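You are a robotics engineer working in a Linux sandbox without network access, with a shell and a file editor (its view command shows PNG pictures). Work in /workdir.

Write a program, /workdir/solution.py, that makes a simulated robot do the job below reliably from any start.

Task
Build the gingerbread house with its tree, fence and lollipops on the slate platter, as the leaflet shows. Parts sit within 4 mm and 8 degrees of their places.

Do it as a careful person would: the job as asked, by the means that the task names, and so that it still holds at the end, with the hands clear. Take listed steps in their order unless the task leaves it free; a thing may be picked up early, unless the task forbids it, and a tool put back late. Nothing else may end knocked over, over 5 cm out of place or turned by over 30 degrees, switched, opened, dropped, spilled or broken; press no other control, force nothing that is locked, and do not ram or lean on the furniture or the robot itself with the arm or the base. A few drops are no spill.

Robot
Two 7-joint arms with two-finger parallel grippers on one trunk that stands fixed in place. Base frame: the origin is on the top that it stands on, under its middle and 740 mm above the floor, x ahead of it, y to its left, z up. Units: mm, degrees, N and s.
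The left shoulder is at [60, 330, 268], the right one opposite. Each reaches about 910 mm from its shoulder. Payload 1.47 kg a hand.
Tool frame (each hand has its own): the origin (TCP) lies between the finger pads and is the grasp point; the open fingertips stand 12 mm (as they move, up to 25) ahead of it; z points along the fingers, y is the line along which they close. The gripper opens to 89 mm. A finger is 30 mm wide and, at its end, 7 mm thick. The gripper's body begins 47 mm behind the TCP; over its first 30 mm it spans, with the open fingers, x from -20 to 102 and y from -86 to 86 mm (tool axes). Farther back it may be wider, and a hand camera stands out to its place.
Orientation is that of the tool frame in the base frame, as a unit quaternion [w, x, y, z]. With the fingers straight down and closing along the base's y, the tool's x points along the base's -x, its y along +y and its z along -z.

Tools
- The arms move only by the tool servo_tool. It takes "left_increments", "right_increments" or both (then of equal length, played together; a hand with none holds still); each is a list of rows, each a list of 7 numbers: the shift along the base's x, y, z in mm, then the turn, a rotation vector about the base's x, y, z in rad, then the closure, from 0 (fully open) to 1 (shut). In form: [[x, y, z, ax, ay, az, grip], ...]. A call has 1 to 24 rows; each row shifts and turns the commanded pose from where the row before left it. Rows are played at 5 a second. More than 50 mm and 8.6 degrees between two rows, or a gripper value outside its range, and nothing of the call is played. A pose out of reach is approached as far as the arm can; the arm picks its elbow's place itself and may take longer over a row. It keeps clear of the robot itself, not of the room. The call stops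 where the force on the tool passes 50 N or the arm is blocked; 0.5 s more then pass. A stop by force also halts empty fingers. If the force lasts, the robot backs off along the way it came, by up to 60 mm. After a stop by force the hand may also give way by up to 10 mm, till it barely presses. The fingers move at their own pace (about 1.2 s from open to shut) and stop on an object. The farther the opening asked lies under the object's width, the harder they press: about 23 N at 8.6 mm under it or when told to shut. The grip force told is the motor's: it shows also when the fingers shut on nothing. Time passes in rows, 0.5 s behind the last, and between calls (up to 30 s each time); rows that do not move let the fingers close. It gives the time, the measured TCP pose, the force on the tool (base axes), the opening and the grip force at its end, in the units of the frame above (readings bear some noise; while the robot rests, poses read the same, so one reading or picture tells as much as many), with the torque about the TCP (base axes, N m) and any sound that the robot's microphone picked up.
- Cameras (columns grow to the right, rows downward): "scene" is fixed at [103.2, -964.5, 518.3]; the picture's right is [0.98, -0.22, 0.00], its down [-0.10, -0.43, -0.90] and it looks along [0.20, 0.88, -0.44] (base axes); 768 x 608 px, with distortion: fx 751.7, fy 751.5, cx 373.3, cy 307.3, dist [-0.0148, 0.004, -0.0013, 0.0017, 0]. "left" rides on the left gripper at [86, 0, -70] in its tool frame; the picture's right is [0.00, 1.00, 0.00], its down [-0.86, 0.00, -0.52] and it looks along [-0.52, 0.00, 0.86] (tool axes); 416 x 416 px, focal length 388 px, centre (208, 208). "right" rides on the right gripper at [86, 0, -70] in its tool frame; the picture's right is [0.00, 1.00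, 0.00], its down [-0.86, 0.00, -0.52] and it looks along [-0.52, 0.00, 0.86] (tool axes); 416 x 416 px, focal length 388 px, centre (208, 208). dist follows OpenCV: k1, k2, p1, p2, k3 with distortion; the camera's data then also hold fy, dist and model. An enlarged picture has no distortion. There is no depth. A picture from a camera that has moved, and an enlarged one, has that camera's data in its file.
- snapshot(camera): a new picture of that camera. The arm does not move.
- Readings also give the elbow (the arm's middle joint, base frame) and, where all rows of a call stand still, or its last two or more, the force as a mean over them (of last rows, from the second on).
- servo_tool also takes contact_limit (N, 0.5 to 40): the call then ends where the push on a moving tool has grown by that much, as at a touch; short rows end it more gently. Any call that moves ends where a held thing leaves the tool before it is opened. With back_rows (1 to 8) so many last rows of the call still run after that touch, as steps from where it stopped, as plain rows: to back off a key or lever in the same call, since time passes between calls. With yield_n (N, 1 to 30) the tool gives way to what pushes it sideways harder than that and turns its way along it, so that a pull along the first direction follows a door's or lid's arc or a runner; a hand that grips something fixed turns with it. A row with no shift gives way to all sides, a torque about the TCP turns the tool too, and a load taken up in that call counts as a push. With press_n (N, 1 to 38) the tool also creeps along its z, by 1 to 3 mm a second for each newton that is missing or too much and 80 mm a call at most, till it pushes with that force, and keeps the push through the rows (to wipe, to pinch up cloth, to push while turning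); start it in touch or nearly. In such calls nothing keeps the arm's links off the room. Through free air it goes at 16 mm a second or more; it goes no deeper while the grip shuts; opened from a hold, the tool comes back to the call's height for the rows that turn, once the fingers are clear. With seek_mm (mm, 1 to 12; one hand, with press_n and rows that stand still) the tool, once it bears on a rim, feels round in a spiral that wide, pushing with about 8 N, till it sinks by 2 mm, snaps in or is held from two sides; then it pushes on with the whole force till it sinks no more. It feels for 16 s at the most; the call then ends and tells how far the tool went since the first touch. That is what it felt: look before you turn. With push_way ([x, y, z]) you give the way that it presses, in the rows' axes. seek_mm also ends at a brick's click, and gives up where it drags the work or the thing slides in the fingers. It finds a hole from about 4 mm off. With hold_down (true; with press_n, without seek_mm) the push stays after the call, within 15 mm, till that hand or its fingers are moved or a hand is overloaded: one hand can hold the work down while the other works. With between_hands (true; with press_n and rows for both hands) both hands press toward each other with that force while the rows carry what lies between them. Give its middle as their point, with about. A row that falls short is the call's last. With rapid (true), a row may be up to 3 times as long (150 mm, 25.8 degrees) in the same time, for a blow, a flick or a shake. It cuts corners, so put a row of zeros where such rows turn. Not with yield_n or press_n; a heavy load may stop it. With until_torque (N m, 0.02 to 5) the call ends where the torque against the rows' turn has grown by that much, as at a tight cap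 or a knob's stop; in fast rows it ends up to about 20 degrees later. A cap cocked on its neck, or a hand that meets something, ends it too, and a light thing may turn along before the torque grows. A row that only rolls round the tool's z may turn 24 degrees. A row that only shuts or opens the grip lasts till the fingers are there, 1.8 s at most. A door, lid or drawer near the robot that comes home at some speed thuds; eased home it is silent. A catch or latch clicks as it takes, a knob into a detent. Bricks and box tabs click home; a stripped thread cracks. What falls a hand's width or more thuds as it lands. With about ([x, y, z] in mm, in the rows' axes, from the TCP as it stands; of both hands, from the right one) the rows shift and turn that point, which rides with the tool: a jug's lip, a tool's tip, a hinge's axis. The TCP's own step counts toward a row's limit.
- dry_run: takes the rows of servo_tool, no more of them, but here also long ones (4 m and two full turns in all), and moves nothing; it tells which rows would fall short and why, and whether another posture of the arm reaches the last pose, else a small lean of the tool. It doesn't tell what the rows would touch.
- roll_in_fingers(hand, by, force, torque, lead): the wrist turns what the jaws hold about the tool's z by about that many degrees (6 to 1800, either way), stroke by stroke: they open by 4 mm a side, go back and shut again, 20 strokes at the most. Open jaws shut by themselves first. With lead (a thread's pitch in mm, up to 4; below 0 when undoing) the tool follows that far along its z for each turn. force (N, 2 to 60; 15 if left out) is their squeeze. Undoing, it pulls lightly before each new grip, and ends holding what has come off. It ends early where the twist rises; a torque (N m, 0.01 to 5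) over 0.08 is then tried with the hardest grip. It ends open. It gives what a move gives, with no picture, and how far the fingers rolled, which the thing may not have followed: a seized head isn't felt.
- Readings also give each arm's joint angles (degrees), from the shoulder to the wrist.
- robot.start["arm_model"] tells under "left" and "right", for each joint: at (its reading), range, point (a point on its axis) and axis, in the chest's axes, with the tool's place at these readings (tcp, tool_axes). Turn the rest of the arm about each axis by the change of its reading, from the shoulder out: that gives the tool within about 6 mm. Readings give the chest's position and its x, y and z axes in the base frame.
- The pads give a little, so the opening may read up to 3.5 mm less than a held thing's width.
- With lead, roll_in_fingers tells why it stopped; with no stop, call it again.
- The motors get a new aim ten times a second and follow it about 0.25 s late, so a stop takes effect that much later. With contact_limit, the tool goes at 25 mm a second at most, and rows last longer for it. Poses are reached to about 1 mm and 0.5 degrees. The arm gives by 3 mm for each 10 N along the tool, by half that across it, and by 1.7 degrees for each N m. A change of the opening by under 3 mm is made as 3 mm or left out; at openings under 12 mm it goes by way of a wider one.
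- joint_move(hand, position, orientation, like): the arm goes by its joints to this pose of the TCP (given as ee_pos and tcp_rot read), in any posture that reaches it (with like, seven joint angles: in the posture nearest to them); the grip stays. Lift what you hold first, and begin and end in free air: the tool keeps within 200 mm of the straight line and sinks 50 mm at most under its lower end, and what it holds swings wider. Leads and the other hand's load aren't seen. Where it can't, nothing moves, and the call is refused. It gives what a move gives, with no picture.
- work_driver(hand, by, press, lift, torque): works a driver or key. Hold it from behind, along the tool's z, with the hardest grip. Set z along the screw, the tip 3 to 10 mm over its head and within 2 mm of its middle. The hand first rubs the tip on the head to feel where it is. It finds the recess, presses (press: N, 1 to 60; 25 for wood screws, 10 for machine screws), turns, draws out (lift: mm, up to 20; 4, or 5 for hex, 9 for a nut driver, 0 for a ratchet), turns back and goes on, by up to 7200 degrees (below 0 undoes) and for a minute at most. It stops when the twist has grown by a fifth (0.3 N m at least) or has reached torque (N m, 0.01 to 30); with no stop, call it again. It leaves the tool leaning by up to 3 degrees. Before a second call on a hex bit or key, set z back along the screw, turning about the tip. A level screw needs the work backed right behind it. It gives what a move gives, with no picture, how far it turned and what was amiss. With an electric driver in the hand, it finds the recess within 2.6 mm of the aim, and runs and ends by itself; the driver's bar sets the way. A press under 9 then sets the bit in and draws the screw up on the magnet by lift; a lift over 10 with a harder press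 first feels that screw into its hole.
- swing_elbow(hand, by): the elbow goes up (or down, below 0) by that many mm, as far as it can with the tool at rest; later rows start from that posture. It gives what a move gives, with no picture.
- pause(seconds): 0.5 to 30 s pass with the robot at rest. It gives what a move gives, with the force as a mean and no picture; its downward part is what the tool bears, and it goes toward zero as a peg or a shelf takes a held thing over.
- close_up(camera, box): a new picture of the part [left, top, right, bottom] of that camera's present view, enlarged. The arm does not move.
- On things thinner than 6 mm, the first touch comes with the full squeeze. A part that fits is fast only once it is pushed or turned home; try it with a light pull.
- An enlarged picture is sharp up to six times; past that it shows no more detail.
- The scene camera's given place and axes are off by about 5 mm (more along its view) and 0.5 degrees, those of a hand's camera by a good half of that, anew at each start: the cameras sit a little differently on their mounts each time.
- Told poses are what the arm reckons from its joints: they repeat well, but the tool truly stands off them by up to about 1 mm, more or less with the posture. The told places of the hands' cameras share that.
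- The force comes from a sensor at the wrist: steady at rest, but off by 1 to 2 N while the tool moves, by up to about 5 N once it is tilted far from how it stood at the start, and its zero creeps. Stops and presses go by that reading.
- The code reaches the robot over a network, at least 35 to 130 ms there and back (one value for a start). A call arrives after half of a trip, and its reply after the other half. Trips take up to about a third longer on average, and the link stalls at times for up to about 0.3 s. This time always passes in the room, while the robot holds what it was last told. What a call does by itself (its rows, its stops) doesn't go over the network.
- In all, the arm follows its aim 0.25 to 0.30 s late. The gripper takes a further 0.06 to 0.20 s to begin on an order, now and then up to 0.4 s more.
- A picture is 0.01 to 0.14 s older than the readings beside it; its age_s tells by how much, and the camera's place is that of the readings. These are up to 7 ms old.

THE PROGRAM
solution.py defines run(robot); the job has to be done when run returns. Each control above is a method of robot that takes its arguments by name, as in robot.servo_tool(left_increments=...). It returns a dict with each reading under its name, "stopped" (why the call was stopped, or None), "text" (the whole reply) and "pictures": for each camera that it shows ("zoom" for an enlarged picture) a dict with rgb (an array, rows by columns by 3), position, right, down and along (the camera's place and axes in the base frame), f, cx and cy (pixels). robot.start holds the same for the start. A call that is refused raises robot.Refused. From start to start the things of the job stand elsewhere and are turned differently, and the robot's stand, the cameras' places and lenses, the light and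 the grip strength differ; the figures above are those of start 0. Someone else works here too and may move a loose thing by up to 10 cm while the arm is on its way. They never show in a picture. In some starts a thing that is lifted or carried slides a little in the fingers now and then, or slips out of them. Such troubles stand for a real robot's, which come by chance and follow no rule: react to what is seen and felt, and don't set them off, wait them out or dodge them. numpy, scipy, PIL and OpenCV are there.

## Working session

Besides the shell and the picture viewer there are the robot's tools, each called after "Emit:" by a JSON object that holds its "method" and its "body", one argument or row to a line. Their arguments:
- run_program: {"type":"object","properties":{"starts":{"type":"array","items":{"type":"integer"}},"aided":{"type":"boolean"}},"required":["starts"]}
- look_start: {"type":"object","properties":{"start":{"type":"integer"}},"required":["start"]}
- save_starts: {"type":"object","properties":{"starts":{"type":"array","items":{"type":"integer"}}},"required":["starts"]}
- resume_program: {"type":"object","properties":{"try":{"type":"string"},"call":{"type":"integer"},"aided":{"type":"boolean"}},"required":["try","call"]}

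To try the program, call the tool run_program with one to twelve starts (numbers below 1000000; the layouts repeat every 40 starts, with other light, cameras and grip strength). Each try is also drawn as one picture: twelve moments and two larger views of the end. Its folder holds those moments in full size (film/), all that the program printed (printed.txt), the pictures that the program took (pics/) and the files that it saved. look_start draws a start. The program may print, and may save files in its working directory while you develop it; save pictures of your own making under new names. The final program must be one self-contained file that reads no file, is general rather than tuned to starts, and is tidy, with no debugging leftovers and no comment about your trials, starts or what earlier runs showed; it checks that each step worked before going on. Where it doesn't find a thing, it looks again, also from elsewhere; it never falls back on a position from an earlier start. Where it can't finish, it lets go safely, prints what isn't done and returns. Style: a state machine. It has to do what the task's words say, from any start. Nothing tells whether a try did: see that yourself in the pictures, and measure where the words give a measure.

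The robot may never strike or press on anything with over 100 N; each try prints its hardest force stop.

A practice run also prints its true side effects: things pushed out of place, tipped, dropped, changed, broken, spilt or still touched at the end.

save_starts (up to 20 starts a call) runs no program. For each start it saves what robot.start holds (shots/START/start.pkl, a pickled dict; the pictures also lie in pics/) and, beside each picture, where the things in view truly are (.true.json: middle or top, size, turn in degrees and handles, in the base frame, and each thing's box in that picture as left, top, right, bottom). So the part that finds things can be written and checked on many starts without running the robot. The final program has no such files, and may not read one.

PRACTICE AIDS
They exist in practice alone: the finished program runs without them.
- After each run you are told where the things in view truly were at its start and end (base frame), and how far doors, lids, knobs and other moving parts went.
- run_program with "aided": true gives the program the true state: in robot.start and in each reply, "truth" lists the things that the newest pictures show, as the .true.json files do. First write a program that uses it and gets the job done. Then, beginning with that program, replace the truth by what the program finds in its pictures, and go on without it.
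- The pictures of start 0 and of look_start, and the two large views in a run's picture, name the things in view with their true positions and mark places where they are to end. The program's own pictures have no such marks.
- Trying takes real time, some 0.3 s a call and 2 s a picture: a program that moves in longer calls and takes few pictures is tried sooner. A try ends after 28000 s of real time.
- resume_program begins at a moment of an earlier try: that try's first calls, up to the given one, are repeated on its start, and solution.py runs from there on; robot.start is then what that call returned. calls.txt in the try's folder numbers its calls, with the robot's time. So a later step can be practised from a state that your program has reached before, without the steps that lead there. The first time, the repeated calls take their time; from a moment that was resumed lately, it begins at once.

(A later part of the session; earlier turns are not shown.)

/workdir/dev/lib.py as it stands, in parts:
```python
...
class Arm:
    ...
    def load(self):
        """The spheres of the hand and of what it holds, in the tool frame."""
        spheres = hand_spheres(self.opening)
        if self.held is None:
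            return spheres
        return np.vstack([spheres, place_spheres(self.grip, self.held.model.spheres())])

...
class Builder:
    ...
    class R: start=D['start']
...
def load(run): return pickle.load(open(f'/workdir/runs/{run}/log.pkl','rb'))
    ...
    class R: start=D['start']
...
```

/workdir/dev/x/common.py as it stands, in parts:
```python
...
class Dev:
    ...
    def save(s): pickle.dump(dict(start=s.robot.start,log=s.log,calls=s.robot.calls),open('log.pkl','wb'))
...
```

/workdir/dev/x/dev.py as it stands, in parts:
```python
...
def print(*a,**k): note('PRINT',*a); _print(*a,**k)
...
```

```bash
cd /workdir; cat > dev/t16.py <<'E'
from lib import *
import pickle,sys
np.set_printoptions(precision=1,suppress=True,linewidth=200)
D=pickle.load(open('/workdir/runs/%s/log.pkl'%sys.argv[1],'rb'))
a,b=int(sys.argv[2]),int(sys.argv[3])
for i in range(a,b):
    n,arg,r=D['calls'][i]
    if isinstance(r,str): print(i,n,r); continue
    side=arg.get('hand') or ('left' if 'left_increments' in arg else 'right' if 'right_increments' in arg else arg.get('camera') or sys.argv[4])
    w,x,y,z=r.get(side+'_tcp_rot',[1,0,0,0]); R=Rotation.from_quat([x,y,z,w]).as_matrix()
    print(i,n,side,r.get('time'),r.get(side+'_ee_pos'),'z',np.round(R[:,2],2).tolist(),'y',np.round(R[:,1],2).tolist(),'F',r.get(side+'_contact_force'),r.get(side+'_width'),r.get(side+'_finger_force'),r.get('stopped'),[l for l in r.get('text','').split('\n') if 'sound' in l.lower() or 'heard' in l.lower()])
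for l in D['log']:
    if a-8<=l['call']<=b+3:
        print(l['call'],l['name'],[(t['name'],t.get('middle') or t.get('top'),t.get('tilt')) for t in l['truth'] or [] if 'lolli' in t['name']],[(p[:3,3],p[:3,2]*100) for k,p,s in l['things'] if k=='lollipop'])
E
cd dev; python3 t16.py 032_start16 490 508 right; python3 t16.py 032_start2 540 562 right
```

```text
490 pause right 944.6 [128.4, -204.0, 90.4] z [-0.2, -0.49, -0.85] y [0.76, -0.62, 0.18] F [-0.4, -0.2, 0.6] 29.2 0.0 None []
491 snapshot right None None z [0.0, 0.0, 1.0] y [0.0, 1.0, 0.0] F None None None None []
492 servo_tool right 945.6 [124.8, -212.4, 77.4] z [-0.19, -0.49, -0.85] y [0.78, -0.61, 0.18] F [-0.2, -0.1, 1.0] 29.2 0.0 None []
493 servo_tool right 949.0 [113.7, -238.7, 32.1] z [-0.19, -0.5, -0.85] y [0.78, -0.6, 0.18] F [-0.1, 0.1, 1.4] 29.2 0.0 None []
494 servo_tool right 950.3 [113.7, -238.4, 32.4] z [-0.19, -0.5, -0.85] y [0.78, -0.6, 0.18] F [-0.3, -0.2, 1.4] 18.9 3.2 None []
495 servo_tool right 951.4 [113.4, -239.0, 51.2] z [-0.19, -0.49, -0.85] y [0.78, -0.6, 0.18] F [-0.3, 0.3, 0.9] 18.4 2.1 None []
496 joint_move right 954.6 [427.5, -276.7, 254.2] z [0.04, 0.04, -1.0] y [-0.25, -0.97, -0.05] F [-0.3, -0.2, 0.6] 18.4 2.9 None []
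497 joint_move right 957.4 [274.3, -503.6, 58.7] z [-0.2, 0.49, -0.85] y [-0.98, -0.11, 0.17] F [0.4, -0.1, 0.6] 18.4 2.2 None []
498 servo_tool right 958.3 [275.2, -505.7, 51.8] z [-0.2, 0.49, -0.85] y [-0.98, -0.11, 0.17] F [-0.4, 0.0, 0.7] 18.4 2.7 None []
499 servo_tool right 961.7 [275.2, -506.5, 30.5] z [-0.2, 0.49, -0.85] y [-0.98, -0.12, 0.16] F [0.2, -0.2, 0.9] 18.4 2.8 None []
500 servo_tool right 963.0 [275.2, -506.6, 30.4] z [-0.21, 0.49, -0.84] y [-0.98, -0.12, 0.17] F [0.1, -0.1, 1.2] 26.5 0.1 None ['heard: thud, thud']
501 servo_tool right 964.8 [289.3, -540.5, 89.7] z [-0.21, 0.49, -0.85] y [-0.98, -0.12, 0.17] F [-0.1, -0.5, 0.7] 26.5 0.0 None []
502 servo_tool right 966.7 [289.6, -540.6, 89.8] z [-0.21, 0.49, -0.84] y [-0.98, -0.12, 0.17] F [0.1, -0.1, 1.2] 34.3 0.0 None []
503 joint_move right 969.4 [308.4, -502.1, 113.9] z [-0.49, 0.0, -0.87] y [0.0, -1.0, -0.01] F [-0.1, -0.4, 0.2] 34.3 0.0 None []
504 joint_move right 970.4 [308.5, -502.2, 88.9] z [-0.5, 0.0, -0.87] y [0.0, -1.0, -0.01] F [-0.4, -0.1, 0.6] 34.3 0.1 None []
505 pause right 971.8 [308.9, -502.1, 89.0] z [-0.49, 0.0, -0.87] y [0.0, -1.0, -0.01] F [-0.7, 0.0, 0.3] 34.3 0.1 None []
506 snapshot right None None z [0.0, 0.0, 1.0] y [0.0, 1.0, 0.0] F None None None None []
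507 joint_move right 973.6 [299.8, -520.8, 400.0] z [0.0, 0.0, -1.0] y [-0.17, -0.98, -0.0] F [-0.3, -0.2, 0.3] 34.3 0.0 None []
485 check left lollipop [('orange lollipop', None, 3), ('orange lollipop', None, 80)] [(array([302.6, -34.1,  54.2]), array([ -0.1,   0.1, 100. ])), (array([ 113.7, -245.5,    9.5]), array([-69.4,  70.2,  16. ]))]
487 check left lollipop [('orange lollipop', None, 3), ('orange lollipop', None, 80)] [(array([302.6, -34.1,  54.2]), array([ -0.1,   0.1, 100. ])), (array([ 113.7, -245.5,    9.5]), array([-69.4,  70.2,  16. ]))]
492 approach right lollipop [('orange lollipop', None, 3), ('orange lollipop', None, 80)] [(array([302.2, -31.6,  54.3]), array([-1. ,  6.7, 99.8])), (array([ 113.7, -245.5,    9.5]), array([-69.4,  70.2,  16. ]))]
507 approach right lollipop [('orange lollipop', None, 3), ('orange lollipop', None, 80)] [(array([302.2, -31.6,  54.3]), array([-1. ,  6.7, 99.8])), (array([ 270.2, -501.2,    7.6]), array([98.4,  0.3, 17.9]))]
511 search right lollipop [('orange lollipop', None, 3), ('orange lollipop', None, 80)] [(array([302.2, -31.6,  54.3]), array([-1. ,  6.7, 99.8])), (array([ 270.2, -501.2,    7.6]), array([98.4,  0.3, 17.9]))]
540 joint_move right 959.3 [136.2, 51.0, 96.8] z [-0.22, -0.13, -0.97] y [0.5, -0.87, -0.0] F [1.3, 1.4, 0.6] 28.7 0.1 None []
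541 pause right 960.7 [135.9, 51.1, 96.9] z [-0.22, -0.13, -0.97] y [0.5, -0.86, 0.0] F [1.1, 1.2, 0.6] 28.7 0.0 None []
542 snapshot right None None z [0.0, 0.0, 1.0] y [0.0, 1.0, 0.0] F None None None None []
543 servo_tool right 961.7 [133.0, 49.8, 82.3] z [-0.22, -0.13, -0.97] y [0.5, -0.87, -0.0] F [1.2, 1.3, 0.9] 28.7 0.1 None []
544 servo_tool right 965.2 [120.6, 43.3, 29.2] z [-0.23, -0.13, -0.96] y [0.5, -0.87, -0.0] F [1.1, 1.3, 0.9] 28.7 0.1 None []
545 servo_tool right 966.4 [120.6, 43.2, 29.0] z [-0.23, -0.13, -0.96] y [0.5, -0.87, -0.0] F [1.2, 1.3, 0.8] 18.0 1.4 None []
546 servo_tool right 968.2 [120.6, 43.2, 28.9] z [-0.23, -0.13, -0.96] y [0.5, -0.87, -0.0] F [1.1, 1.4, 0.8] 17.1 10.2 None []
547 servo_tool right 969.3 [120.5, 42.8, 49.1] z [-0.23, -0.13, -0.96] y [0.5, -0.87, -0.0] F [1.4, 1.4, 0.7] 17.1 9.8 None []
548 joint_move right 970.9 [121.3, 43.6, 184.1] z [-0.23, -0.13, -0.96] y [0.5, -0.87, -0.0] F [1.0, 1.5, 0.6] 17.1 10.0 None []
549 joint_move right 972.6 [398.4, -113.2, 183.7] z [-0.2, 0.16, -0.97] y [-0.61, -0.79, 0.0] F [0.7, 1.2, 0.6] 17.1 9.7 None []
550 joint_move right 975.2 [469.9, -440.9, 184.2] z [0.07, 0.26, -0.96] y [-0.97, 0.25, -0.0] F [0.1, 0.8, 0.6] 17.1 10.4 None []
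551 joint_move right 977.3 [469.6, -442.3, 56.8] z [0.07, 0.26, -0.96] y [-0.97, 0.26, -0.0] F [0.1, 1.0, 0.7] 17.1 10.5 None []
552 servo_tool right 978.3 [469.6, -441.8, 48.2] z [0.07, 0.26, -0.96] y [-0.97, 0.26, -0.0] F [0.1, 0.7, 0.5] 17.1 10.4 None []
553 servo_tool right 981.8 [469.6, -441.8, 27.2] z [0.08, 0.26, -0.96] y [-0.97, 0.26, -0.01] F [0.0, 0.9, 0.7] 17.1 10.3 None []
554 servo_tool right 982.8 [469.5, -441.8, 27.1] z [0.08, 0.26, -0.96] y [-0.97, 0.26, -0.01] F [0.0, 0.9, 0.7] 25.2 0.0 None ['heard: thud, thud, thud']
555 servo_tool right 984.7 [463.6, -460.1, 95.0] z [0.08, 0.26, -0.96] y [-0.97, 0.26, -0.01] F [0.3, 0.8, 0.4] 25.2 0.0 None []
556 servo_tool right 986.9 [463.7, -459.9, 94.7] z [0.08, 0.26, -0.96] y [-0.97, 0.26, -0.01] F [0.3, 0.9, 0.5] 34.5 0.1 None []
557 joint_move right 989.3 [494.1, -397.4, 134.0] z [-0.3, -0.54, -0.79] y [-0.87, 0.5, -0.01] F [1.7, 1.3, 1.0] 34.5 0.1 None []
558 joint_move right 990.3 [494.1, -396.6, 84.1] z [-0.3, -0.54, -0.79] y [-0.87, 0.5, -0.01] F [1.9, 1.4, 1.2] 34.5 0.2 None []
559 pause right 991.7 [494.1, -396.7, 84.2] z [-0.3, -0.54, -0.79] y [-0.87, 0.5, -0.01] F [1.9, 1.3, 1.2] 34.5 0.1 None []
560 snapshot right None None z [0.0, 0.0, 1.0] y [0.0, 1.0, 0.0] F None None None None []
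561 joint_move right 996.1 [300.5, -519.8, 400.4] z [-0.0, 0.0, -1.0] y [-0.18, -0.98, -0.0] F [0.8, 0.8, 0.3] 34.5 0.1 None []
536 check left lollipop [('orange lollipop', None, 80), ('orange lollipop', None, 3)] [(array([247. ,  38.8,  54.2]), array([ -0.2,   0.1, 100. ])), (array([118.2,  41.2,   9.5]), array([-95.3, -25.3,  16.6]))]
538 check left lollipop [('orange lollipop', None, 80), ('orange lollipop', None, 3)] [(array([247. ,  38.8,  54.2]), array([ -0.2,   0.1, 100. ])), (array([118.2,  41.2,   9.5]), array([-95.3, -25.3,  16.6]))]
543 approach right lollipop [('orange lollipop', None, 80), ('orange lollipop', None, 3)] [(array([247.9,  39.6,  54.3]), array([ 2.4,  2.2, 99.9])), (array([118.2,  41.2,   9.5]), array([-95.3, -25.3,  16.6]))]
561 approach right lollipop [('orange lollipop', None, 80), ('orange lollipop', None, 3)] [(array([247.9,  39.6,  54.3]), array([ 2.4,  2.2, 99.9])), (array([ 469.8, -439.6,    7.8]), array([49.2, 85.4, 17. ]))]
565 search right lollipop [('orange lollipop', None, 80), ('orange lollipop', None, 3)] [(array([247.9,  39.6,  54.3]), array([ 2.4,  2.2, 99.9])), (array([ 469.8, -439.6,    7.8]), array([49.2, 85.4, 17. ]))]
```

```bash
cd /workdir; ls runs/032_start2 runs/032_start2/film | head -40; python3 - <<'E'
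import pickle,numpy as np
from PIL import Image
ims=[]
for run in ('032_start2','032_start16'):
    D=pickle.load(open('/workdir/runs/%s/log.pkl'%run,'rb'))
    ims.append(D['start']['pictures']['scene']['rgb'])
Image.fromarray(np.hstack(ims)).save('/workdir/dev/m1.png')
E
```

```text
runs/032_start2:
calls.txt
film
film.png
log.pkl
notes.txt
pics
printed.txt
solution.py

runs/032_start2/film:
00_0s.png
01_39s.png
02_87s.png
03_181s.png
04_257s.png
05_357s.png
06_494s.png
07_683s.png
08_892s.png
09_1124s.png
10_1329s.png
11_1500s.png
```

View /workdir/dev/m1.png

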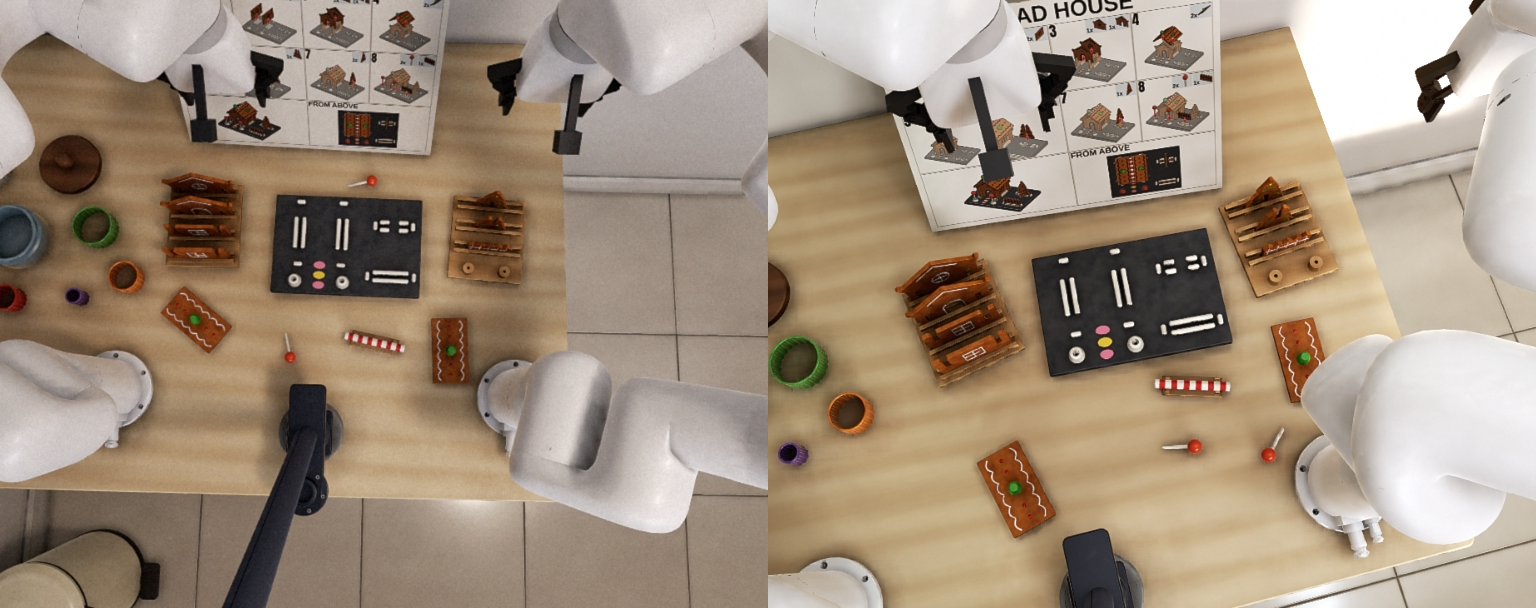

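```bash
cd /workdir; grep -n "== left lollipop" runs/032_start29/notes.txt | head -1; awk '/== left lollipop/{f=1} f' runs/032_start29/notes.txt | grep -v "wall ra\|garden  m\| P m[0-9./]* \[[^]]*\] $" | cut -c1-200 | head -90
```

```text
99: 408  683 == left lollipop right cost 2.1 width 19 
 408  683 == left lollipop right cost 2.1 width 19 
 415  697    fit#54 [108] lollipo m0.77/92 [-0.5 -0.2  0. ] [ 0.1 -0.  -1.1] 
 418  702 pick open 18.2 squeeze 2.7 cpu 0
 428  715    fit#55 [109, 110] P m0.54/417 [ 0.3 -1.2] | lollipo m0.68/75 [-0.3 -0.   0.1] [ 0. -0.  0.] 
 428  715    stem margin 6.5 turned 1.5
 433  720    fit#56 [111, 112] P m0.51/407 [ 0.1 -0.2] | lollipo m0.71/74 [0.  0.  0.1] [-0.  0. -0.] 
 433  720    stem margin 19.3 turned 0.7
 438  728    fit#57 [113, 114] P m0.41/374 [ 0.  -0.1] | lollipo m0.71/72 [ 0.6  0.  -0.1] [ 0. -0.  0.] 
 442  734    fit#58 [113, 114, 115] P m0.40/480 [0.2 0.2] | lollipo m0.65/112 [ 0.8  0.  -0. ] [ 0. -0.  0.] 
 445  739    fit#59 [113, 114, 115, 116] P m0.39/545 [0.3 0.2] | lollipo m0.74/146 [ 0.6  0.3 -0.1] [ 0. -0.  0.] 
 445  739 insert open 18.2 squeeze 3.2 misfit 1.4 0.4 cpu 4
 445  739 PRINT left lollipop: the part or the platter is not seen as expected
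 463  769    fit#63 [120, 121] P m0.54/409 [-0.  -0.3] | lollipo m0.68/75 [ 0.2 -0.1 -0.1] [-0. -0. -0.] 
 463  769    stem margin 15.6 turned 0.3
 468  774    fit#64 [122, 123] P m0.51/405 [ 0.2 -0.1] | lollipo m0.69/74 [-0.2  0.  -0.2] [ 0.  0. -0.] 
 468  774    stem margin 15.7 turned 1.0
 473  782    fit#65 [124, 125] P m0.44/369 [-0.1  0. ] | lollipo m0.65/71 [ 0.4  0.3 -0.1] [ 0. -0.  0.] 
 477  789    fit#66 [124, 125, 126] P m0.45/477 [0.3 0.1] | lollipo m0.75/114 [0.5 0.2 0.2] [-0.  0.  0.] 
 480  793    fit#67 [124, 125, 126, 127] P m0.42/550 [0.2 0.2] | lollipo m0.76/144 [0.6 0.4 0.2] [-0.  0.  0.] 
 480  793 insert open 18.2 squeeze 3.2 misfit 2.2 0.2 cpu 4
 480  793 PRINT left lollipop: the part or the platter is not seen as expected
 496  819    fit#71 [128, 129, 130, 131] wall m0.46/60 [-2.1  0.8  0. ] [-0.3 -1.7 -1.8] misfit 1.5 2.4
 504  832    fit#72 [132, 133] P m0.48/355 [ 0.2 -0.4] | lollipo m0.53/76 [-0.2  0.1  0.4] [-0. -0. -0.] 
 509  840    fit#73 [132, 133, 134] P m0.46/452 [ 0.3 -0.3] | lollipo m0.69/118 [ 0.3 -0.1  0.4] [ 0.  0. -0.] 
 512  845    fit#74 [132, 133, 134, 135] P m0.44/531 [ 0.4 -0.4] | lollipo m0.70/156 [0.2 0.2 0.5] [-0.  0.  0.] 
 512  845 PRINT left lollipop: the part or the platter is not seen as expected
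 533  883    fit#78 [139, 140] P m0.60/386 [-0.4 -1.2] | lollipo m0.61/77 [-1.4 -0.5  0.9] [ 0.  0. -0.] 
 533  883    stem margin 1.1 turned 13.7
 536  889    fit#79 [139, 140, 141] P m0.55/470 [-0.3 -1.1] | lollipo m0.54/92 [-0.5 -0.7  0.9] [-0.  0.  0.] 
 536  889    stem margin 4.0 turned 5.4
 539  896    fit#80 [139, 140, 141, 142] P m0.52/538 [-0.2 -0.7] | lollipo m0.63/123 [-0.  -0.4  0.4] [ 0. -0.  0.] 
 539  896    stem margin 6.7 turned 5.3
 544  902    fit#81 [143, 144] P m0.47/262 [-0.2  0.1] | lollipo m0.59/72 [-0.2  0.  -0.1] [ 0.  0. -0.] 
 547  906    fit#82 [143, 144, 145] P m0.43/335 [-0.2 -0.1] | lollipo m0.58/94 [-0.2  0.  -0.2] [ 0. -0.  0.] 
 550  912    fit#83 [143, 144, 145, 146] P m0.41/467 [-0. -0.] | lollipo m0.56/95 [ 0.1 -0.  -0.3] [-0. -0. -0.] 
 550  912 align  cpu 14
 550  912 PRINT left lollipop: the part or the platter is not seen as expected
 565  937    fit#87 [149, 150] P m0.54/305 [-0.2 -0.3] | lollipo m0.61/74 [-0.8 -0.1  0. ] [ 0. -0.  0.] 
 565  937    stem margin 1.2 turned 8.2
 569  946    fit#88 [149, 150, 151] P m0.49/401 [-0.  -0.1] | lollipo m0.76/116 [-0.8  0.1  0. ] [-0. -0. -0.] 
 574  952    fit#89 [149, 150, 151, 152] P m0.46/501 [ 0.1 -0.3] | lollipo m0.67/131 [-1.3  0.3  0.3] [-0.  0.  0.] 
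 574  952 PRINT left lollipop: the part or the platter is not seen as expected
 592  984    fit#93 [156, 157] P m0.53/260 [-0.4 -0.9] | lollipo m0.57/72 [-1.   0.   0.2] [ 0. -0.  0.] 
 592  984    stem margin 4.0 turned 9.3
 596  999    fit#94 [156, 157, 158] P m0.51/326 [-0.3 -0.7] | lollipo m0.63/108 [-0.9  0.1 -0. ] [ 0. -0.  0.] 
 596  999    stem margin 7.4 turned 5.0
 601 1005    fit#95 [159, 160] P m0.57/241 [-0.  -0.1] | lollipo m0.55/75 [0.2 0.  0.1] [ 0. -0.  0.] 
 601 1005    stem margin 8.3 turned 0.7
 601 1005 align  cpu 16
 606 1012    fit#96 [161, 162] P m0.54/225 [-0.  -0.2] | lollipo m0.52/76 [-1.5  0.2 -0.1] [ 0. -0.  0.] 
 606 1012    stem margin 9.0 turned 2.5
 606 1012 insert open 18.2 squeeze 2.2 misfit 13.8 2.6 cpu 1
 606 1012 PRINT left lollipop: the part did not go home
 614 1024    fit#100 [163, 164] wall m0.48/47 [ 0.   0.4 -0.1] [-0.  -0.6 -1.1] misfit 1.6 1.4
 623 1037    fit#101 [165, 166] P m0.43/339 [0.1 0.3] | lollipo m0.57/72 [ 1.6 -0.2 -0.8] [-0. -0. -0.] 
 627 1044    fit#102 [165, 166, 167] P m0.44/436 [0.2 0.4] | lollipo m0.65/113 [ 2.1 -0.6 -0.9] [-0. -0. -0.] 
 630 1049    fit#103 [165, 166, 167, 168] P m0.42/530 [0.4 0.4] | lollipo m0.73/148 [ 2.1 -0.3 -0.7] [-0. -0. -0.] 
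 630 1049 PRINT left lollipop: the part or the platter is not seen as expected
 644 1076    fit#107 [169, 170, 171, 172] door ga m0.34/110 [ 0.6 -0.4  0.1] [ 0.5  0.2 -0.4] misfit 0.6 1.0
 644 1076    fit#108 [169, 170, 171, 172] wall m0.41/71 [1.9 0.3 0.1] [-0.1  1.2  1.1] misfit 1.1 1.2
 652 1088    fit#109 [173, 174] P m0.40/303 [ 0.  -0.5] | lollipo m0.68/73 [ 2.   0.2 -0.9] [ 0.  0. -0.] 
 656 1094    fit#110 [173, 174, 175] P m0.37/398 [ 0.4 -0.4] | lollipo m0.72/117 [ 2.  -0.  -0.6] [-0. -0. -0.] 
 659 1099    fit#111 [173, 174, 175, 176] P m0.35/478 [ 0.5 -0.3] | lollipo m0.72/152 [ 2.3  0.1 -0.6] [ 0. -0.  0.] 
 659 1099 PRINT left lollipop: the part or the platter is not seen as expected
 681 1133    fit#115 [181, 182] P m0.51/344 [ 0.2 -0.3] | lollipo m0.59/72 [ 2.1  0.1 -1. ] [ 0.  0. -0.] 
 681 1133    stem margin 9.5 turned 13.8
 686 1138    fit#116 [183, 184] P m0.50/403 [ 0.  -0.1] | lollipo m0.67/73 [-0.1  0.1  0.2] [-0. -0. -0.] 
 686 1138    stem margin 17.0 turned 1.3
 691 1146    fit#117 [185, 186] P m0.46/371 [ 0. -0.] | lollipo m0.64/66 [ 0.2 -0.1 -0.2] [-0. -0. -0.] 
 695 1152    fit#118 [185, 186, 187] P m0.46/476 [0.3 0.1] | lollipo m0.68/108 [ 0.5 -0.3  0.1] [-0. -0. -0.] 
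 698 1157    fit#119 [185, 186, 187, 188] P m0.44/548 [0.3 0.1] | lollipo m0.69/140 [ 0.5 -0.1  0.2] [ 0.  0. -0.] 
 698 1157 insert open 18.2 squeeze 2.7 misfit 1.1 0.0 cpu 5
 698 1157 PRINT left lollipop: the part or the platter is not seen as expected
 713 1184    fit#123 [189, 190, 191, 192] wall m0.42/64 [-0.3 -0.4  0. ] [ 0.8  0.2 -0.1] misfit 2.5 2.5
 720 1197    fit#124 [193, 194] P m0.62/436 [-0.  -0.6] | lollipo m0.51/66 [-0.5 -0.2 -0.3] [-0.  0.  0.] 
 720 1197    stem margin 16.4 turned 1.0
 725 1202    fit#125 [195, 196] P m0.66/439 [ 0.1 -0. ] | lollipo m0.50/67 [ 0.1 -0.1  0.1] [ 0.  0. -0.] 
 725 1202    stem margin 14.1 turned 1.2
 730 1210    fit#126 [197, 198] P m0.55/391 [-0.2 -0.1] | lollipo m0.55/64 [-0.1 -0.1  1.4] [-0.  0.  0.] 
 730 1210    stem margin 12.0 turned 2.8
 730 1210 insert open 18.2 squeeze 2.8 misfit 1.9 2.7 cpu 2
 734 1217 PRINT left lollipop: the right arm fell short: None
 735 1217 REFUSED joint_move it found no way there; nothing moved
 736 1217 REFUSED joint_move it found no way there; nothing moved
 752 1255    fit#130 [199, 200, 201, 202] door ga m0.46/171 [ 0.1 -0.1  0.1] [ 0.3  0.1 -0.2] misfit 0.6 0.7
 752 1255    fit#131 [199, 200, 201, 202] lollipo m0.43/232 [-1.8 -0.7  0. ] [ 1.9 -5.2 -0. ] 
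 752 1255 search  cpu 11
 752 1255 choose  cpu 20
 752 1255 == right lollipop right cost 4.7 width 19 RELAY
 758 1287    fit#132 [203] lollipo m0.74/95 [-0.5 -0.7 -0. ] [ 0.1 -0.1  0.4] 
```

```bash
cd /workdir; cat dev/vf.py; sed -n 1,90p dev/src/06_view.py
```

```text
from lib import *
# vf.py RUN SCALE COLS fit numbers...
D=load(sys.argv[1]); rig=mkrig(D); ims=[]
for n in map(int,sys.argv[4:]):
    F=D['fits'][n]; T=[Thing(k,p) for k,p in F['things']]
    for i,p in zip(F['views'],F['poses']):
        v=mkview(D,i,rig); v.pose=p
        ims.append(draw(v,T[:F['n']],T,float(sys.argv[2]),'#%d %d %s'%(n,i,v.name)))
sheet(ims,int(sys.argv[3]))
# ----------------------------------------------------------------------------- views

PICTURE_SIZE = 416
FOCAL_LENGTH = 388.0


def camera_pose(picture):
    axes = np.column_stack([picture["right"], picture["down"], picture["along"]])
    return frame(Rotation.from_matrix(axes).as_matrix(), picture["position"])


def aiming(target, distance, azimuth, elevation):
    """The tool pose whose camera looks at a target, heading along azimuth and down by elevation."""
    looking_ahead = frame(np.column_stack([Y, Z, X]))
    camera = shift(*target) @ turn(Z, azimuth) @ turn(Y, elevation) @ shift(-distance) @ looking_ahead
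    return camera @ inverse(CAMERA_MOUNT)


class View:
    """A picture, the pose of its camera and the parts of the robot that may hide things in it."""

    def __init__(self, picture, arm, arms):
        self.rgb = cv2.GaussianBlur(picture["rgb"].astype(np.float32), (0, 0), 0.5)
        self.f, self.centre = picture["f"], np.array([picture["cx"], picture["cy"]]) - 0.5
        self.shades = np.array(shades(self.rgb))
        self.table = np.median(self.shades[:, ::4, ::4], axis=(1, 2))
        self.arm = arm
        self.robot = np.vstack([a.volume(hand_spheres(a.opening)[FINGER_SPHERES:]) for a in arms])
        self.fingers = [finger for a in arms for finger in fingers(a.tool, a.opening)]
        self.told = camera_pose(picture)
        self.pose = self.told @ arm.correction

    def project(self, points):
        p = apply(inverse(self.pose), points)
        return self.centre + self.f * p[..., :2] / np.maximum(p[..., 2:], 1.0)

    def colours(self, points):
        """The picture's colours at points, given in rows and columns."""
        return cv2.remap(self.rgb, self.project(points).astype(np.float32), None, cv2.INTER_LINEAR,
                         borderMode=cv2.BORDER_REPLICATE)

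    def frames(self, pixels, border=3):
        return ((pixels > border) & (pixels < PICTURE_SIZE - 1 - border)).all(-1)


def strikes(origins, ways, lengths, things):
    """Which rays run into one of the things."""
    struck = np.zeros(len(origins), bool)
    for thing in things:
        p, d = apply(inverse(thing.pose), origins), ways @ thing.pose[:3, :3]
        ends = (np.array([thing.model.low, thing.model.high])[:, None] - p) / np.where(np.abs(d) < 1e-6, 1e-6, d)
        first, last = np.maximum(ends.min(0).max(1), 1.0), np.minimum(ends.max(0).min(1), lengths)
        rays = np.flatnonzero((first < last) & ~struck)
        if len(rays):
            t = np.linspace(first[rays], last[rays], min(int((last - first)[rays].max() / 2.5) + 3, 40))
            struck[rays] = (thing.model.distance(p[rays] + t[..., None] * d[rays]) < -0.45).any(0)
    return struck


def hidden(eye, points, things, robot):
    """Which points the things or the robot's spheres hide from an eye."""
    ways, lengths = unit(eye - points), np.linalg.norm(eye - points, axis=1)
    robot = robot[np.linalg.norm(robot[:, :3] - eye, axis=1) > robot[:, 3] + 5]
    offsets = robot[:, :3] - points[:, None]
    along = np.clip(dot(offsets, ways[:, None]), 0, lengths[:, None])
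    behind = (np.linalg.norm(offsets - along[..., None] * ways[:, None], axis=-1) < robot[:, 3]).any(1)
    return behind | strikes(points, ways, lengths, things)


def plan_view(arm, points, options, things, others, screens):
    """The cost and posture of the (cost, tool pose) option that best shows the points past the screening spheres."""
    load, best = arm.load(), (np.inf, None)
    for cost, tool in sorted(options, key=lambda option: option[0]):
        if cost >= best[0]:
            break
        hand = place_spheres(tool, load)
        if min(room_gap(hand, things).min(), sphere_gap(hand, others), lowest(hand) - arm.floor + 32) < TRAVEL_MARGIN:
            continue
        eye = (tool @ CAMERA_MOUNT)[:3, 3]
        cost += 6 * hidden(eye, points, things, np.vstack([hand, screens])).mean()
        postures = arm.postures(tool)[::3] if cost < best[0] else []
        if len(postures):
            costs = cost + 0.3 * arm.reluctance(postures) + np.abs(postures - arm.joints).sum(1) / 600
            postures, costs = postures[np.argsort(costs)[:30]], np.sort(costs)[:30]
            free = np.flatnonzero(arm_gap(arm, postures, load, things, others) > 10)
            if len(free) and costs[free[0]] < best[0] - 0.05 and plan_route(arm, postures[free[0]], things, others):
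                best = costs[free[0]], postures[free[0]]
    return best
```

```bash
cd /workdir/dev; python3 vf.py 032_start29 1.5 3 59 83 && echo ok
```

```text
ok
```

View /workdir/dev/m1.png

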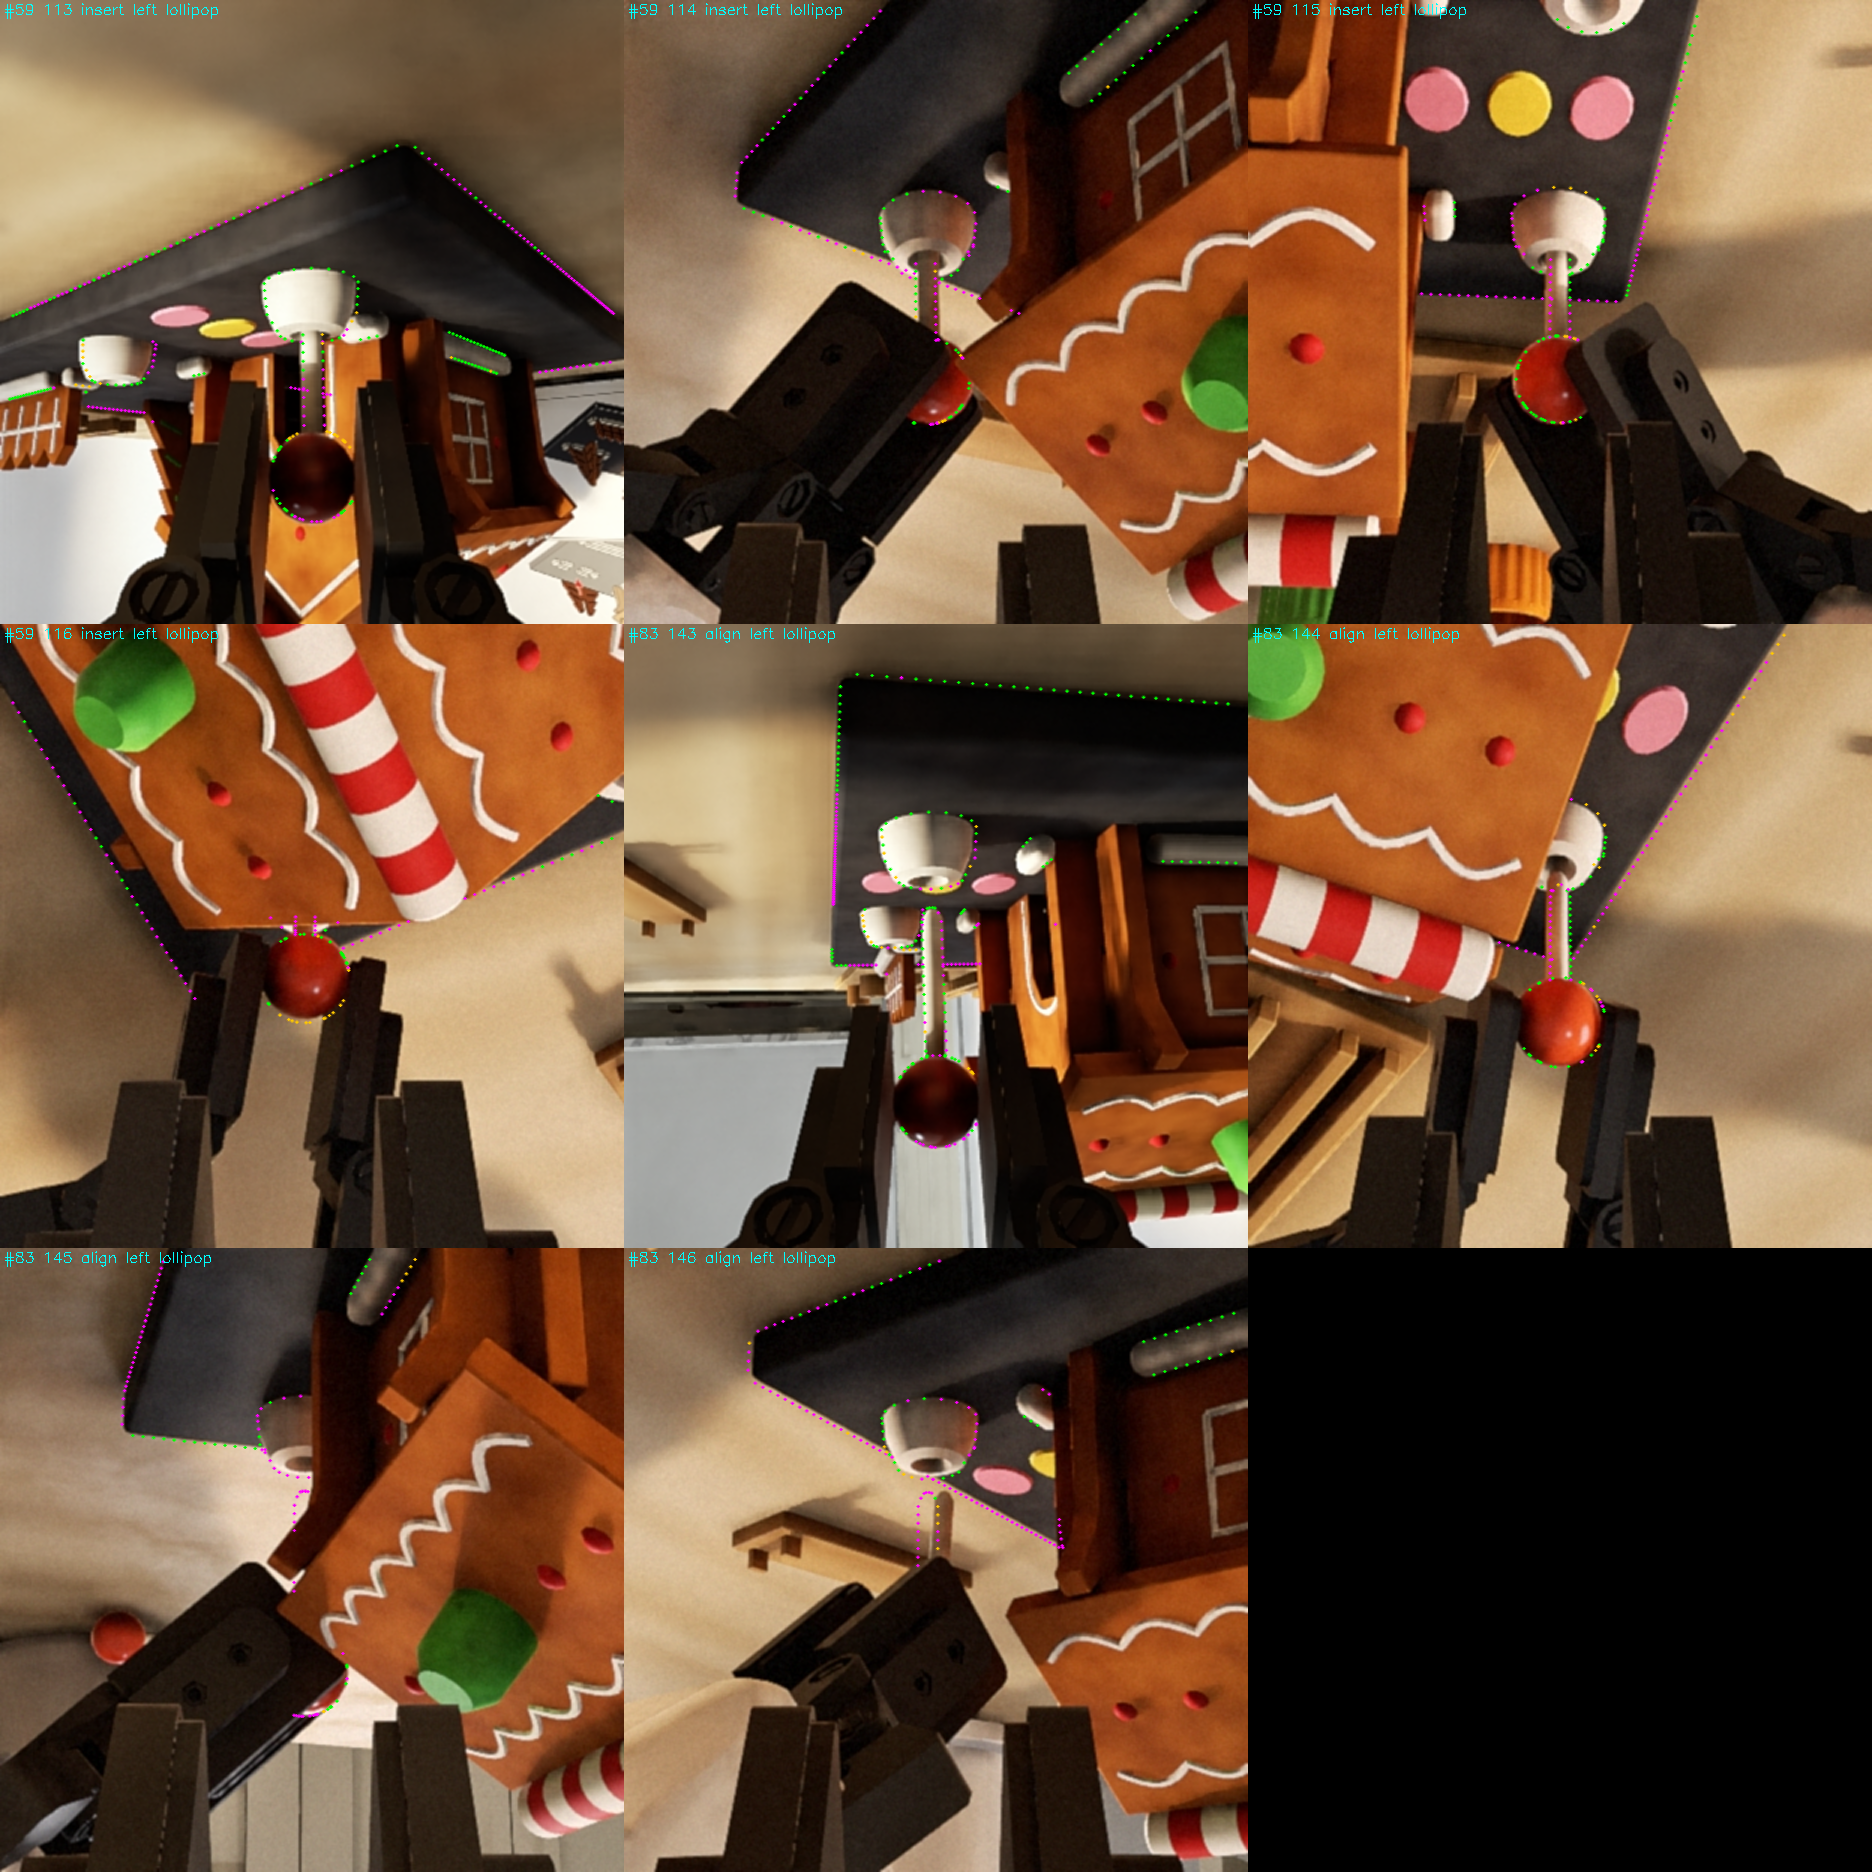

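```bash
cd /workdir/dev; ls ../runs; sed -n 1,60p x/viz.py; sed -n 1,120p src/08_find.py
```

```text
002_start1
004_start0
005_start0
006_start0
007_start0
008_start0
008_start1
008_start10
008_start12
008_start13
008_start14
008_start18
008_start2
008_start26
008_start29
008_start3
008_start8
009_start0
009_start3
010_start0
010_start1
010_start10
010_start12
010_start2
010_start3
010_start4
010_start5
011_start0
011_start3
011_start5
011_start6
012_start10
013_start10
014_start10
015_start10
016_start10
017_start10
018_start10
019_start0
019_start10
019_start3
019_start4
020_start10
021_start10
022_start0
023_start0
024_start0
025_start1
025_start10
025_start2
025_start4
026_start4
027_start4
028_start4
029_start4
030_start4
031_start4
032_start16
032_start2
032_start22
032_start29
import pickle,time,glob,sys
np.set_printoptions(precision=2,suppress=True,linewidth=170)
def load(run): return pickle.load(open(f'/workdir/runs/{run}/log.pkl','rb'))
def mkview(D,i,rig):
    l=D['log'][i]
    for s,a in rig.arms.items(): a.tool,a.joints,a.opening,a.held=l['tools'][s],l['joints'][s],l['openings'][s],None
    arm=rig.arms[l['side']]
    v=View(l['picture'],arm,rig.arms.values()); v.name=l['name']; v.i=i
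    return v
def mkrig(D):
    class R: start=D['start']
    return Rig(R)
def draw(view,show,things,scale=2,label=''):
    im=cv2.resize(np.clip(view.rgb,0,255).astype(np.uint8)[:,:,::-1],None,fx=scale,fy=scale,interpolation=cv2.INTER_CUBIC)
    for t in show:
        for c in t.model.edges:
            p,n=open_outline(view,t,c,things)
            if not len(p): continue
            o,s,px=edge_offsets(view,c,p,n,1.5)
            for q,oo,ss in zip(view.project(p),o,s):
                col=(0,255,0) if ss>0.2 and abs(oo)<0.5+0.6*px else (0,200,255) if ss>0.2 else (255,0,255)
                cv2.circle(im,tuple(np.round(((q+0.5)*scale-0.5)*16).astype(int)),16,col,-1,cv2.LINE_AA,4)
    cv2.putText(im,label,(3,14),0,0.5,(255,255,0),1)
    return im
def sheet(ims,c,f='/workdir/dev/m1.png'):
    ims=list(ims)
    while len(ims)%c: ims.append(np.zeros_like(ims[0]))
    cv2.imwrite(f,np.vstack([np.hstack(ims[i:i+c]) for i in range(0,len(ims),c)]))
def err(a,b):
    d=inverse(a)@b
    return np.concatenate([d[:3,3],np.degrees(Rotation.from_matrix(d[:3,:3]).as_rotvec())])
# ----------------------------------------------------------------------------- finding things

TABLE = ((-20, -720), (680, 420))
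FLAT = turn(X, 90)
LEAFLET_LEAN = 36.0


class Pattern:
    """A thing in one stance, with what rides on it, to be sought at any spot and heading.

    members: (kind, pose) pairs, the thing first; mark: a point of it that shows the colour;
    width: how coarsely its outline is probed; circle: after how many degrees it repeats.
    """

    def __init__(self, members, colour, mark, width=3.0, circle=360, doubt=RESTING):
        self.members, self.colour, self.width, self.doubt = members, colour, width, doubt
        self.mark = np.array(mark, float)
        probes = {}
        for kind, pose in members:
            for shade, edges in MODELS[kind].edges.items():
                points, normals = outline(edges, pose, 1e5 * (pose[:3, 1] if shade == "biscuit" else Z))
                depth = 2.2 if shade == "white" else width
                pairs = np.stack([points - depth * normals, points + width * normals], axis=1)
                probes[shade] = [*probes.get(shade, []), *(pairs - self.mark * (X + Y))]
        self.probes = {shade: np.array(pairs)[np.linspace(0, len(pairs) - 1, 60).astype(int)]
                       for shade, pairs in probes.items() if shade != "icing"}
        radius = max(np.linalg.norm(pairs[..., :2], axis=-1).max() for pairs in self.probes.values())
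        self.headings = np.linspace(0, circle, int(np.radians(circle) * radius / (1.6 * width)), endpoint=False)

    def pose(self, spot, degrees):
        return shift(*spot) @ turn(Z, degrees) @ shift(*-self.mark[:2]) @ self.members[0][1]

    def settle(self, views, pose, known):
        """The match and the members, fitted from a first guess at the thing's pose."""
        things = [Thing(self.members[0][0], pose)]
        things += [Thing(kind, pose @ place, things[0]) for kind, place in self.members[1:]]
        views = [view for view in views if view.frames(view.project(pose[:3, 3]), -120)]
        play = ARM_PLAY if all(view.arm.calibrated for view in views) else MOUNT_PLAY
        match = Fit(views, {things[0]: self.doubt}, known + things, 1.7 * self.width, play).match[things[0]]
        if len(things) > 1:
            fit = Fit(views, dict.fromkeys(things[1:], Doubt((1, 1, 0.2), 0.3)), known + things, 2.0, play)
            match = (match + np.mean(list(fit.match.values()))) / 2
        return match, things


def shades_at(view, points):
    """The shades that a view shows at points, and which of the points it frames."""
    pixels = view.project(points)
    column, row = np.moveaxis(np.clip(pixels + 0.5, 0, PICTURE_SIZE - 1).astype(int), -1, 0)
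    return view.shades[:, row, column], view.frames(pixels)


def marked_spots(views, pattern, region, known):
    """The spots of a grid that show the pattern's colour where no known thing accounts for it."""
    grid = np.mgrid[tuple(slice(low, high, pattern.width) for low, high in zip(*region))].reshape(2, -1).T
    points = np.column_stack([grid, np.full(len(grid), pattern.mark[2])])
    votes, chances = np.zeros((2, len(grid)))
    for view in views:
        shade, framed = shades_at(view, points)
        shown = framed & (boundary(pattern.colour, shade, view.table) > 0.3)
        marks, eye = np.flatnonzero(shown), view.pose[:3, 3]
        alike = [thing for thing in known if pattern.colour in thing.model.edges or thing.kind == "leaflet"]
        taken = strikes(np.tile(eye, (len(marks), 1)), unit(points[marks] - eye), np.full(len(marks), 2e3), alike)
        votes[marks[~taken]] += 1
        chances += framed
    return grid[(votes > 0) & (votes >= chances / 3)]


def guesses(views, pattern, region, known, count):
    """The likeliest distinct (score, pose) guesses for a pattern."""
    spots = marked_spots(views, pattern, region, known)
    spot, turning = np.divmod(np.arange(len(spots) * len(pattern.headings)), len(pattern.headings))
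    turns = spin(Z, np.radians(pattern.headings))
    for stride, kept in ((12, 20000), (5, 2500), (1, 2500)):
        scores = np.zeros(len(spot))
        for colour, pairs in pattern.probes.items():
            turned = np.einsum("hij,pkj->hpki", turns, pairs[::stride]).astype(np.float32)
            total, framed = np.zeros((2, len(spot)))
            for view in views:
                rows = np.flatnonzero(view.frames(view.project(np.insert(spots, 2, 0, axis=1)), -60)[spot])
                for part in np.array_split(rows, len(rows) // 20000 + 1):
                    shade, seen = shades_at(view, turned[turning[part]] + np.insert(spots[spot[part]], 2, 0, axis=1)[:, None, None])
                    inner, outer, seen = shade[..., 0], shade[..., 1], seen.all(-1)
                    total[part] += (seen * (boundary(colour, inner, outer) + boundary(colour, inner, view.table))).mean(1)
                    framed[part] += seen.mean(1)
            scores += total / (2 * framed + 0.5) / len(pattern.probes)
        best = np.argsort(-scores)[:kept]
        spot, turning, scores = spot[best], turning[best], scores[best]
    found = []
    while len(spot) and len(found) < count:
        found.append((scores[0], pattern.pose(spots[spot[0]], pattern.headings[turning[0]])))
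        apart = np.linalg.norm(spots[spot] - spots[spot[0]], axis=1) > 4 * pattern.width
        apart |= np.cos(np.radians(pattern.headings[turning] - pattern.headings[turning[0]])) < 0.95
        spot, turning, scores = spot[apart], turning[apart], scores[apart]
    return found


def find(views, patterns, known, region=TABLE, tries=4):
    """The things of the pattern that fits the views best, or None."""
    options = [(score, pattern, pose) for pattern in patterns
               for score, pose in guesses(views, pattern, region, known, tries)]
    options.sort(key=lambda option: -option[0])
    fitted = [pattern.settle(views, pose, known) for _, pattern, pose in options[:tries]]
    return max([(GOOD_MATCH, None), *fitted], key=lambda result: result[0])[1]


def platter_pattern():
    return Pattern([("platter", np.eye(4))], "slate", (0, -35, SLATE_TOP), 8.0)


def leaflet_pattern():
    return Pattern([("leaflet", turn(Y, LEAFLET_LEAN))], "paper", (7, 0, 10), 8.0)


def rack_pattern(kind, riders):
    return Pattern([(kind, np.eye(4)), *riders], "wood", (0, 0, RACK_FLOOR), 4.0)


def lying(kind):
    """The pose of a part that lies on the table."""
```

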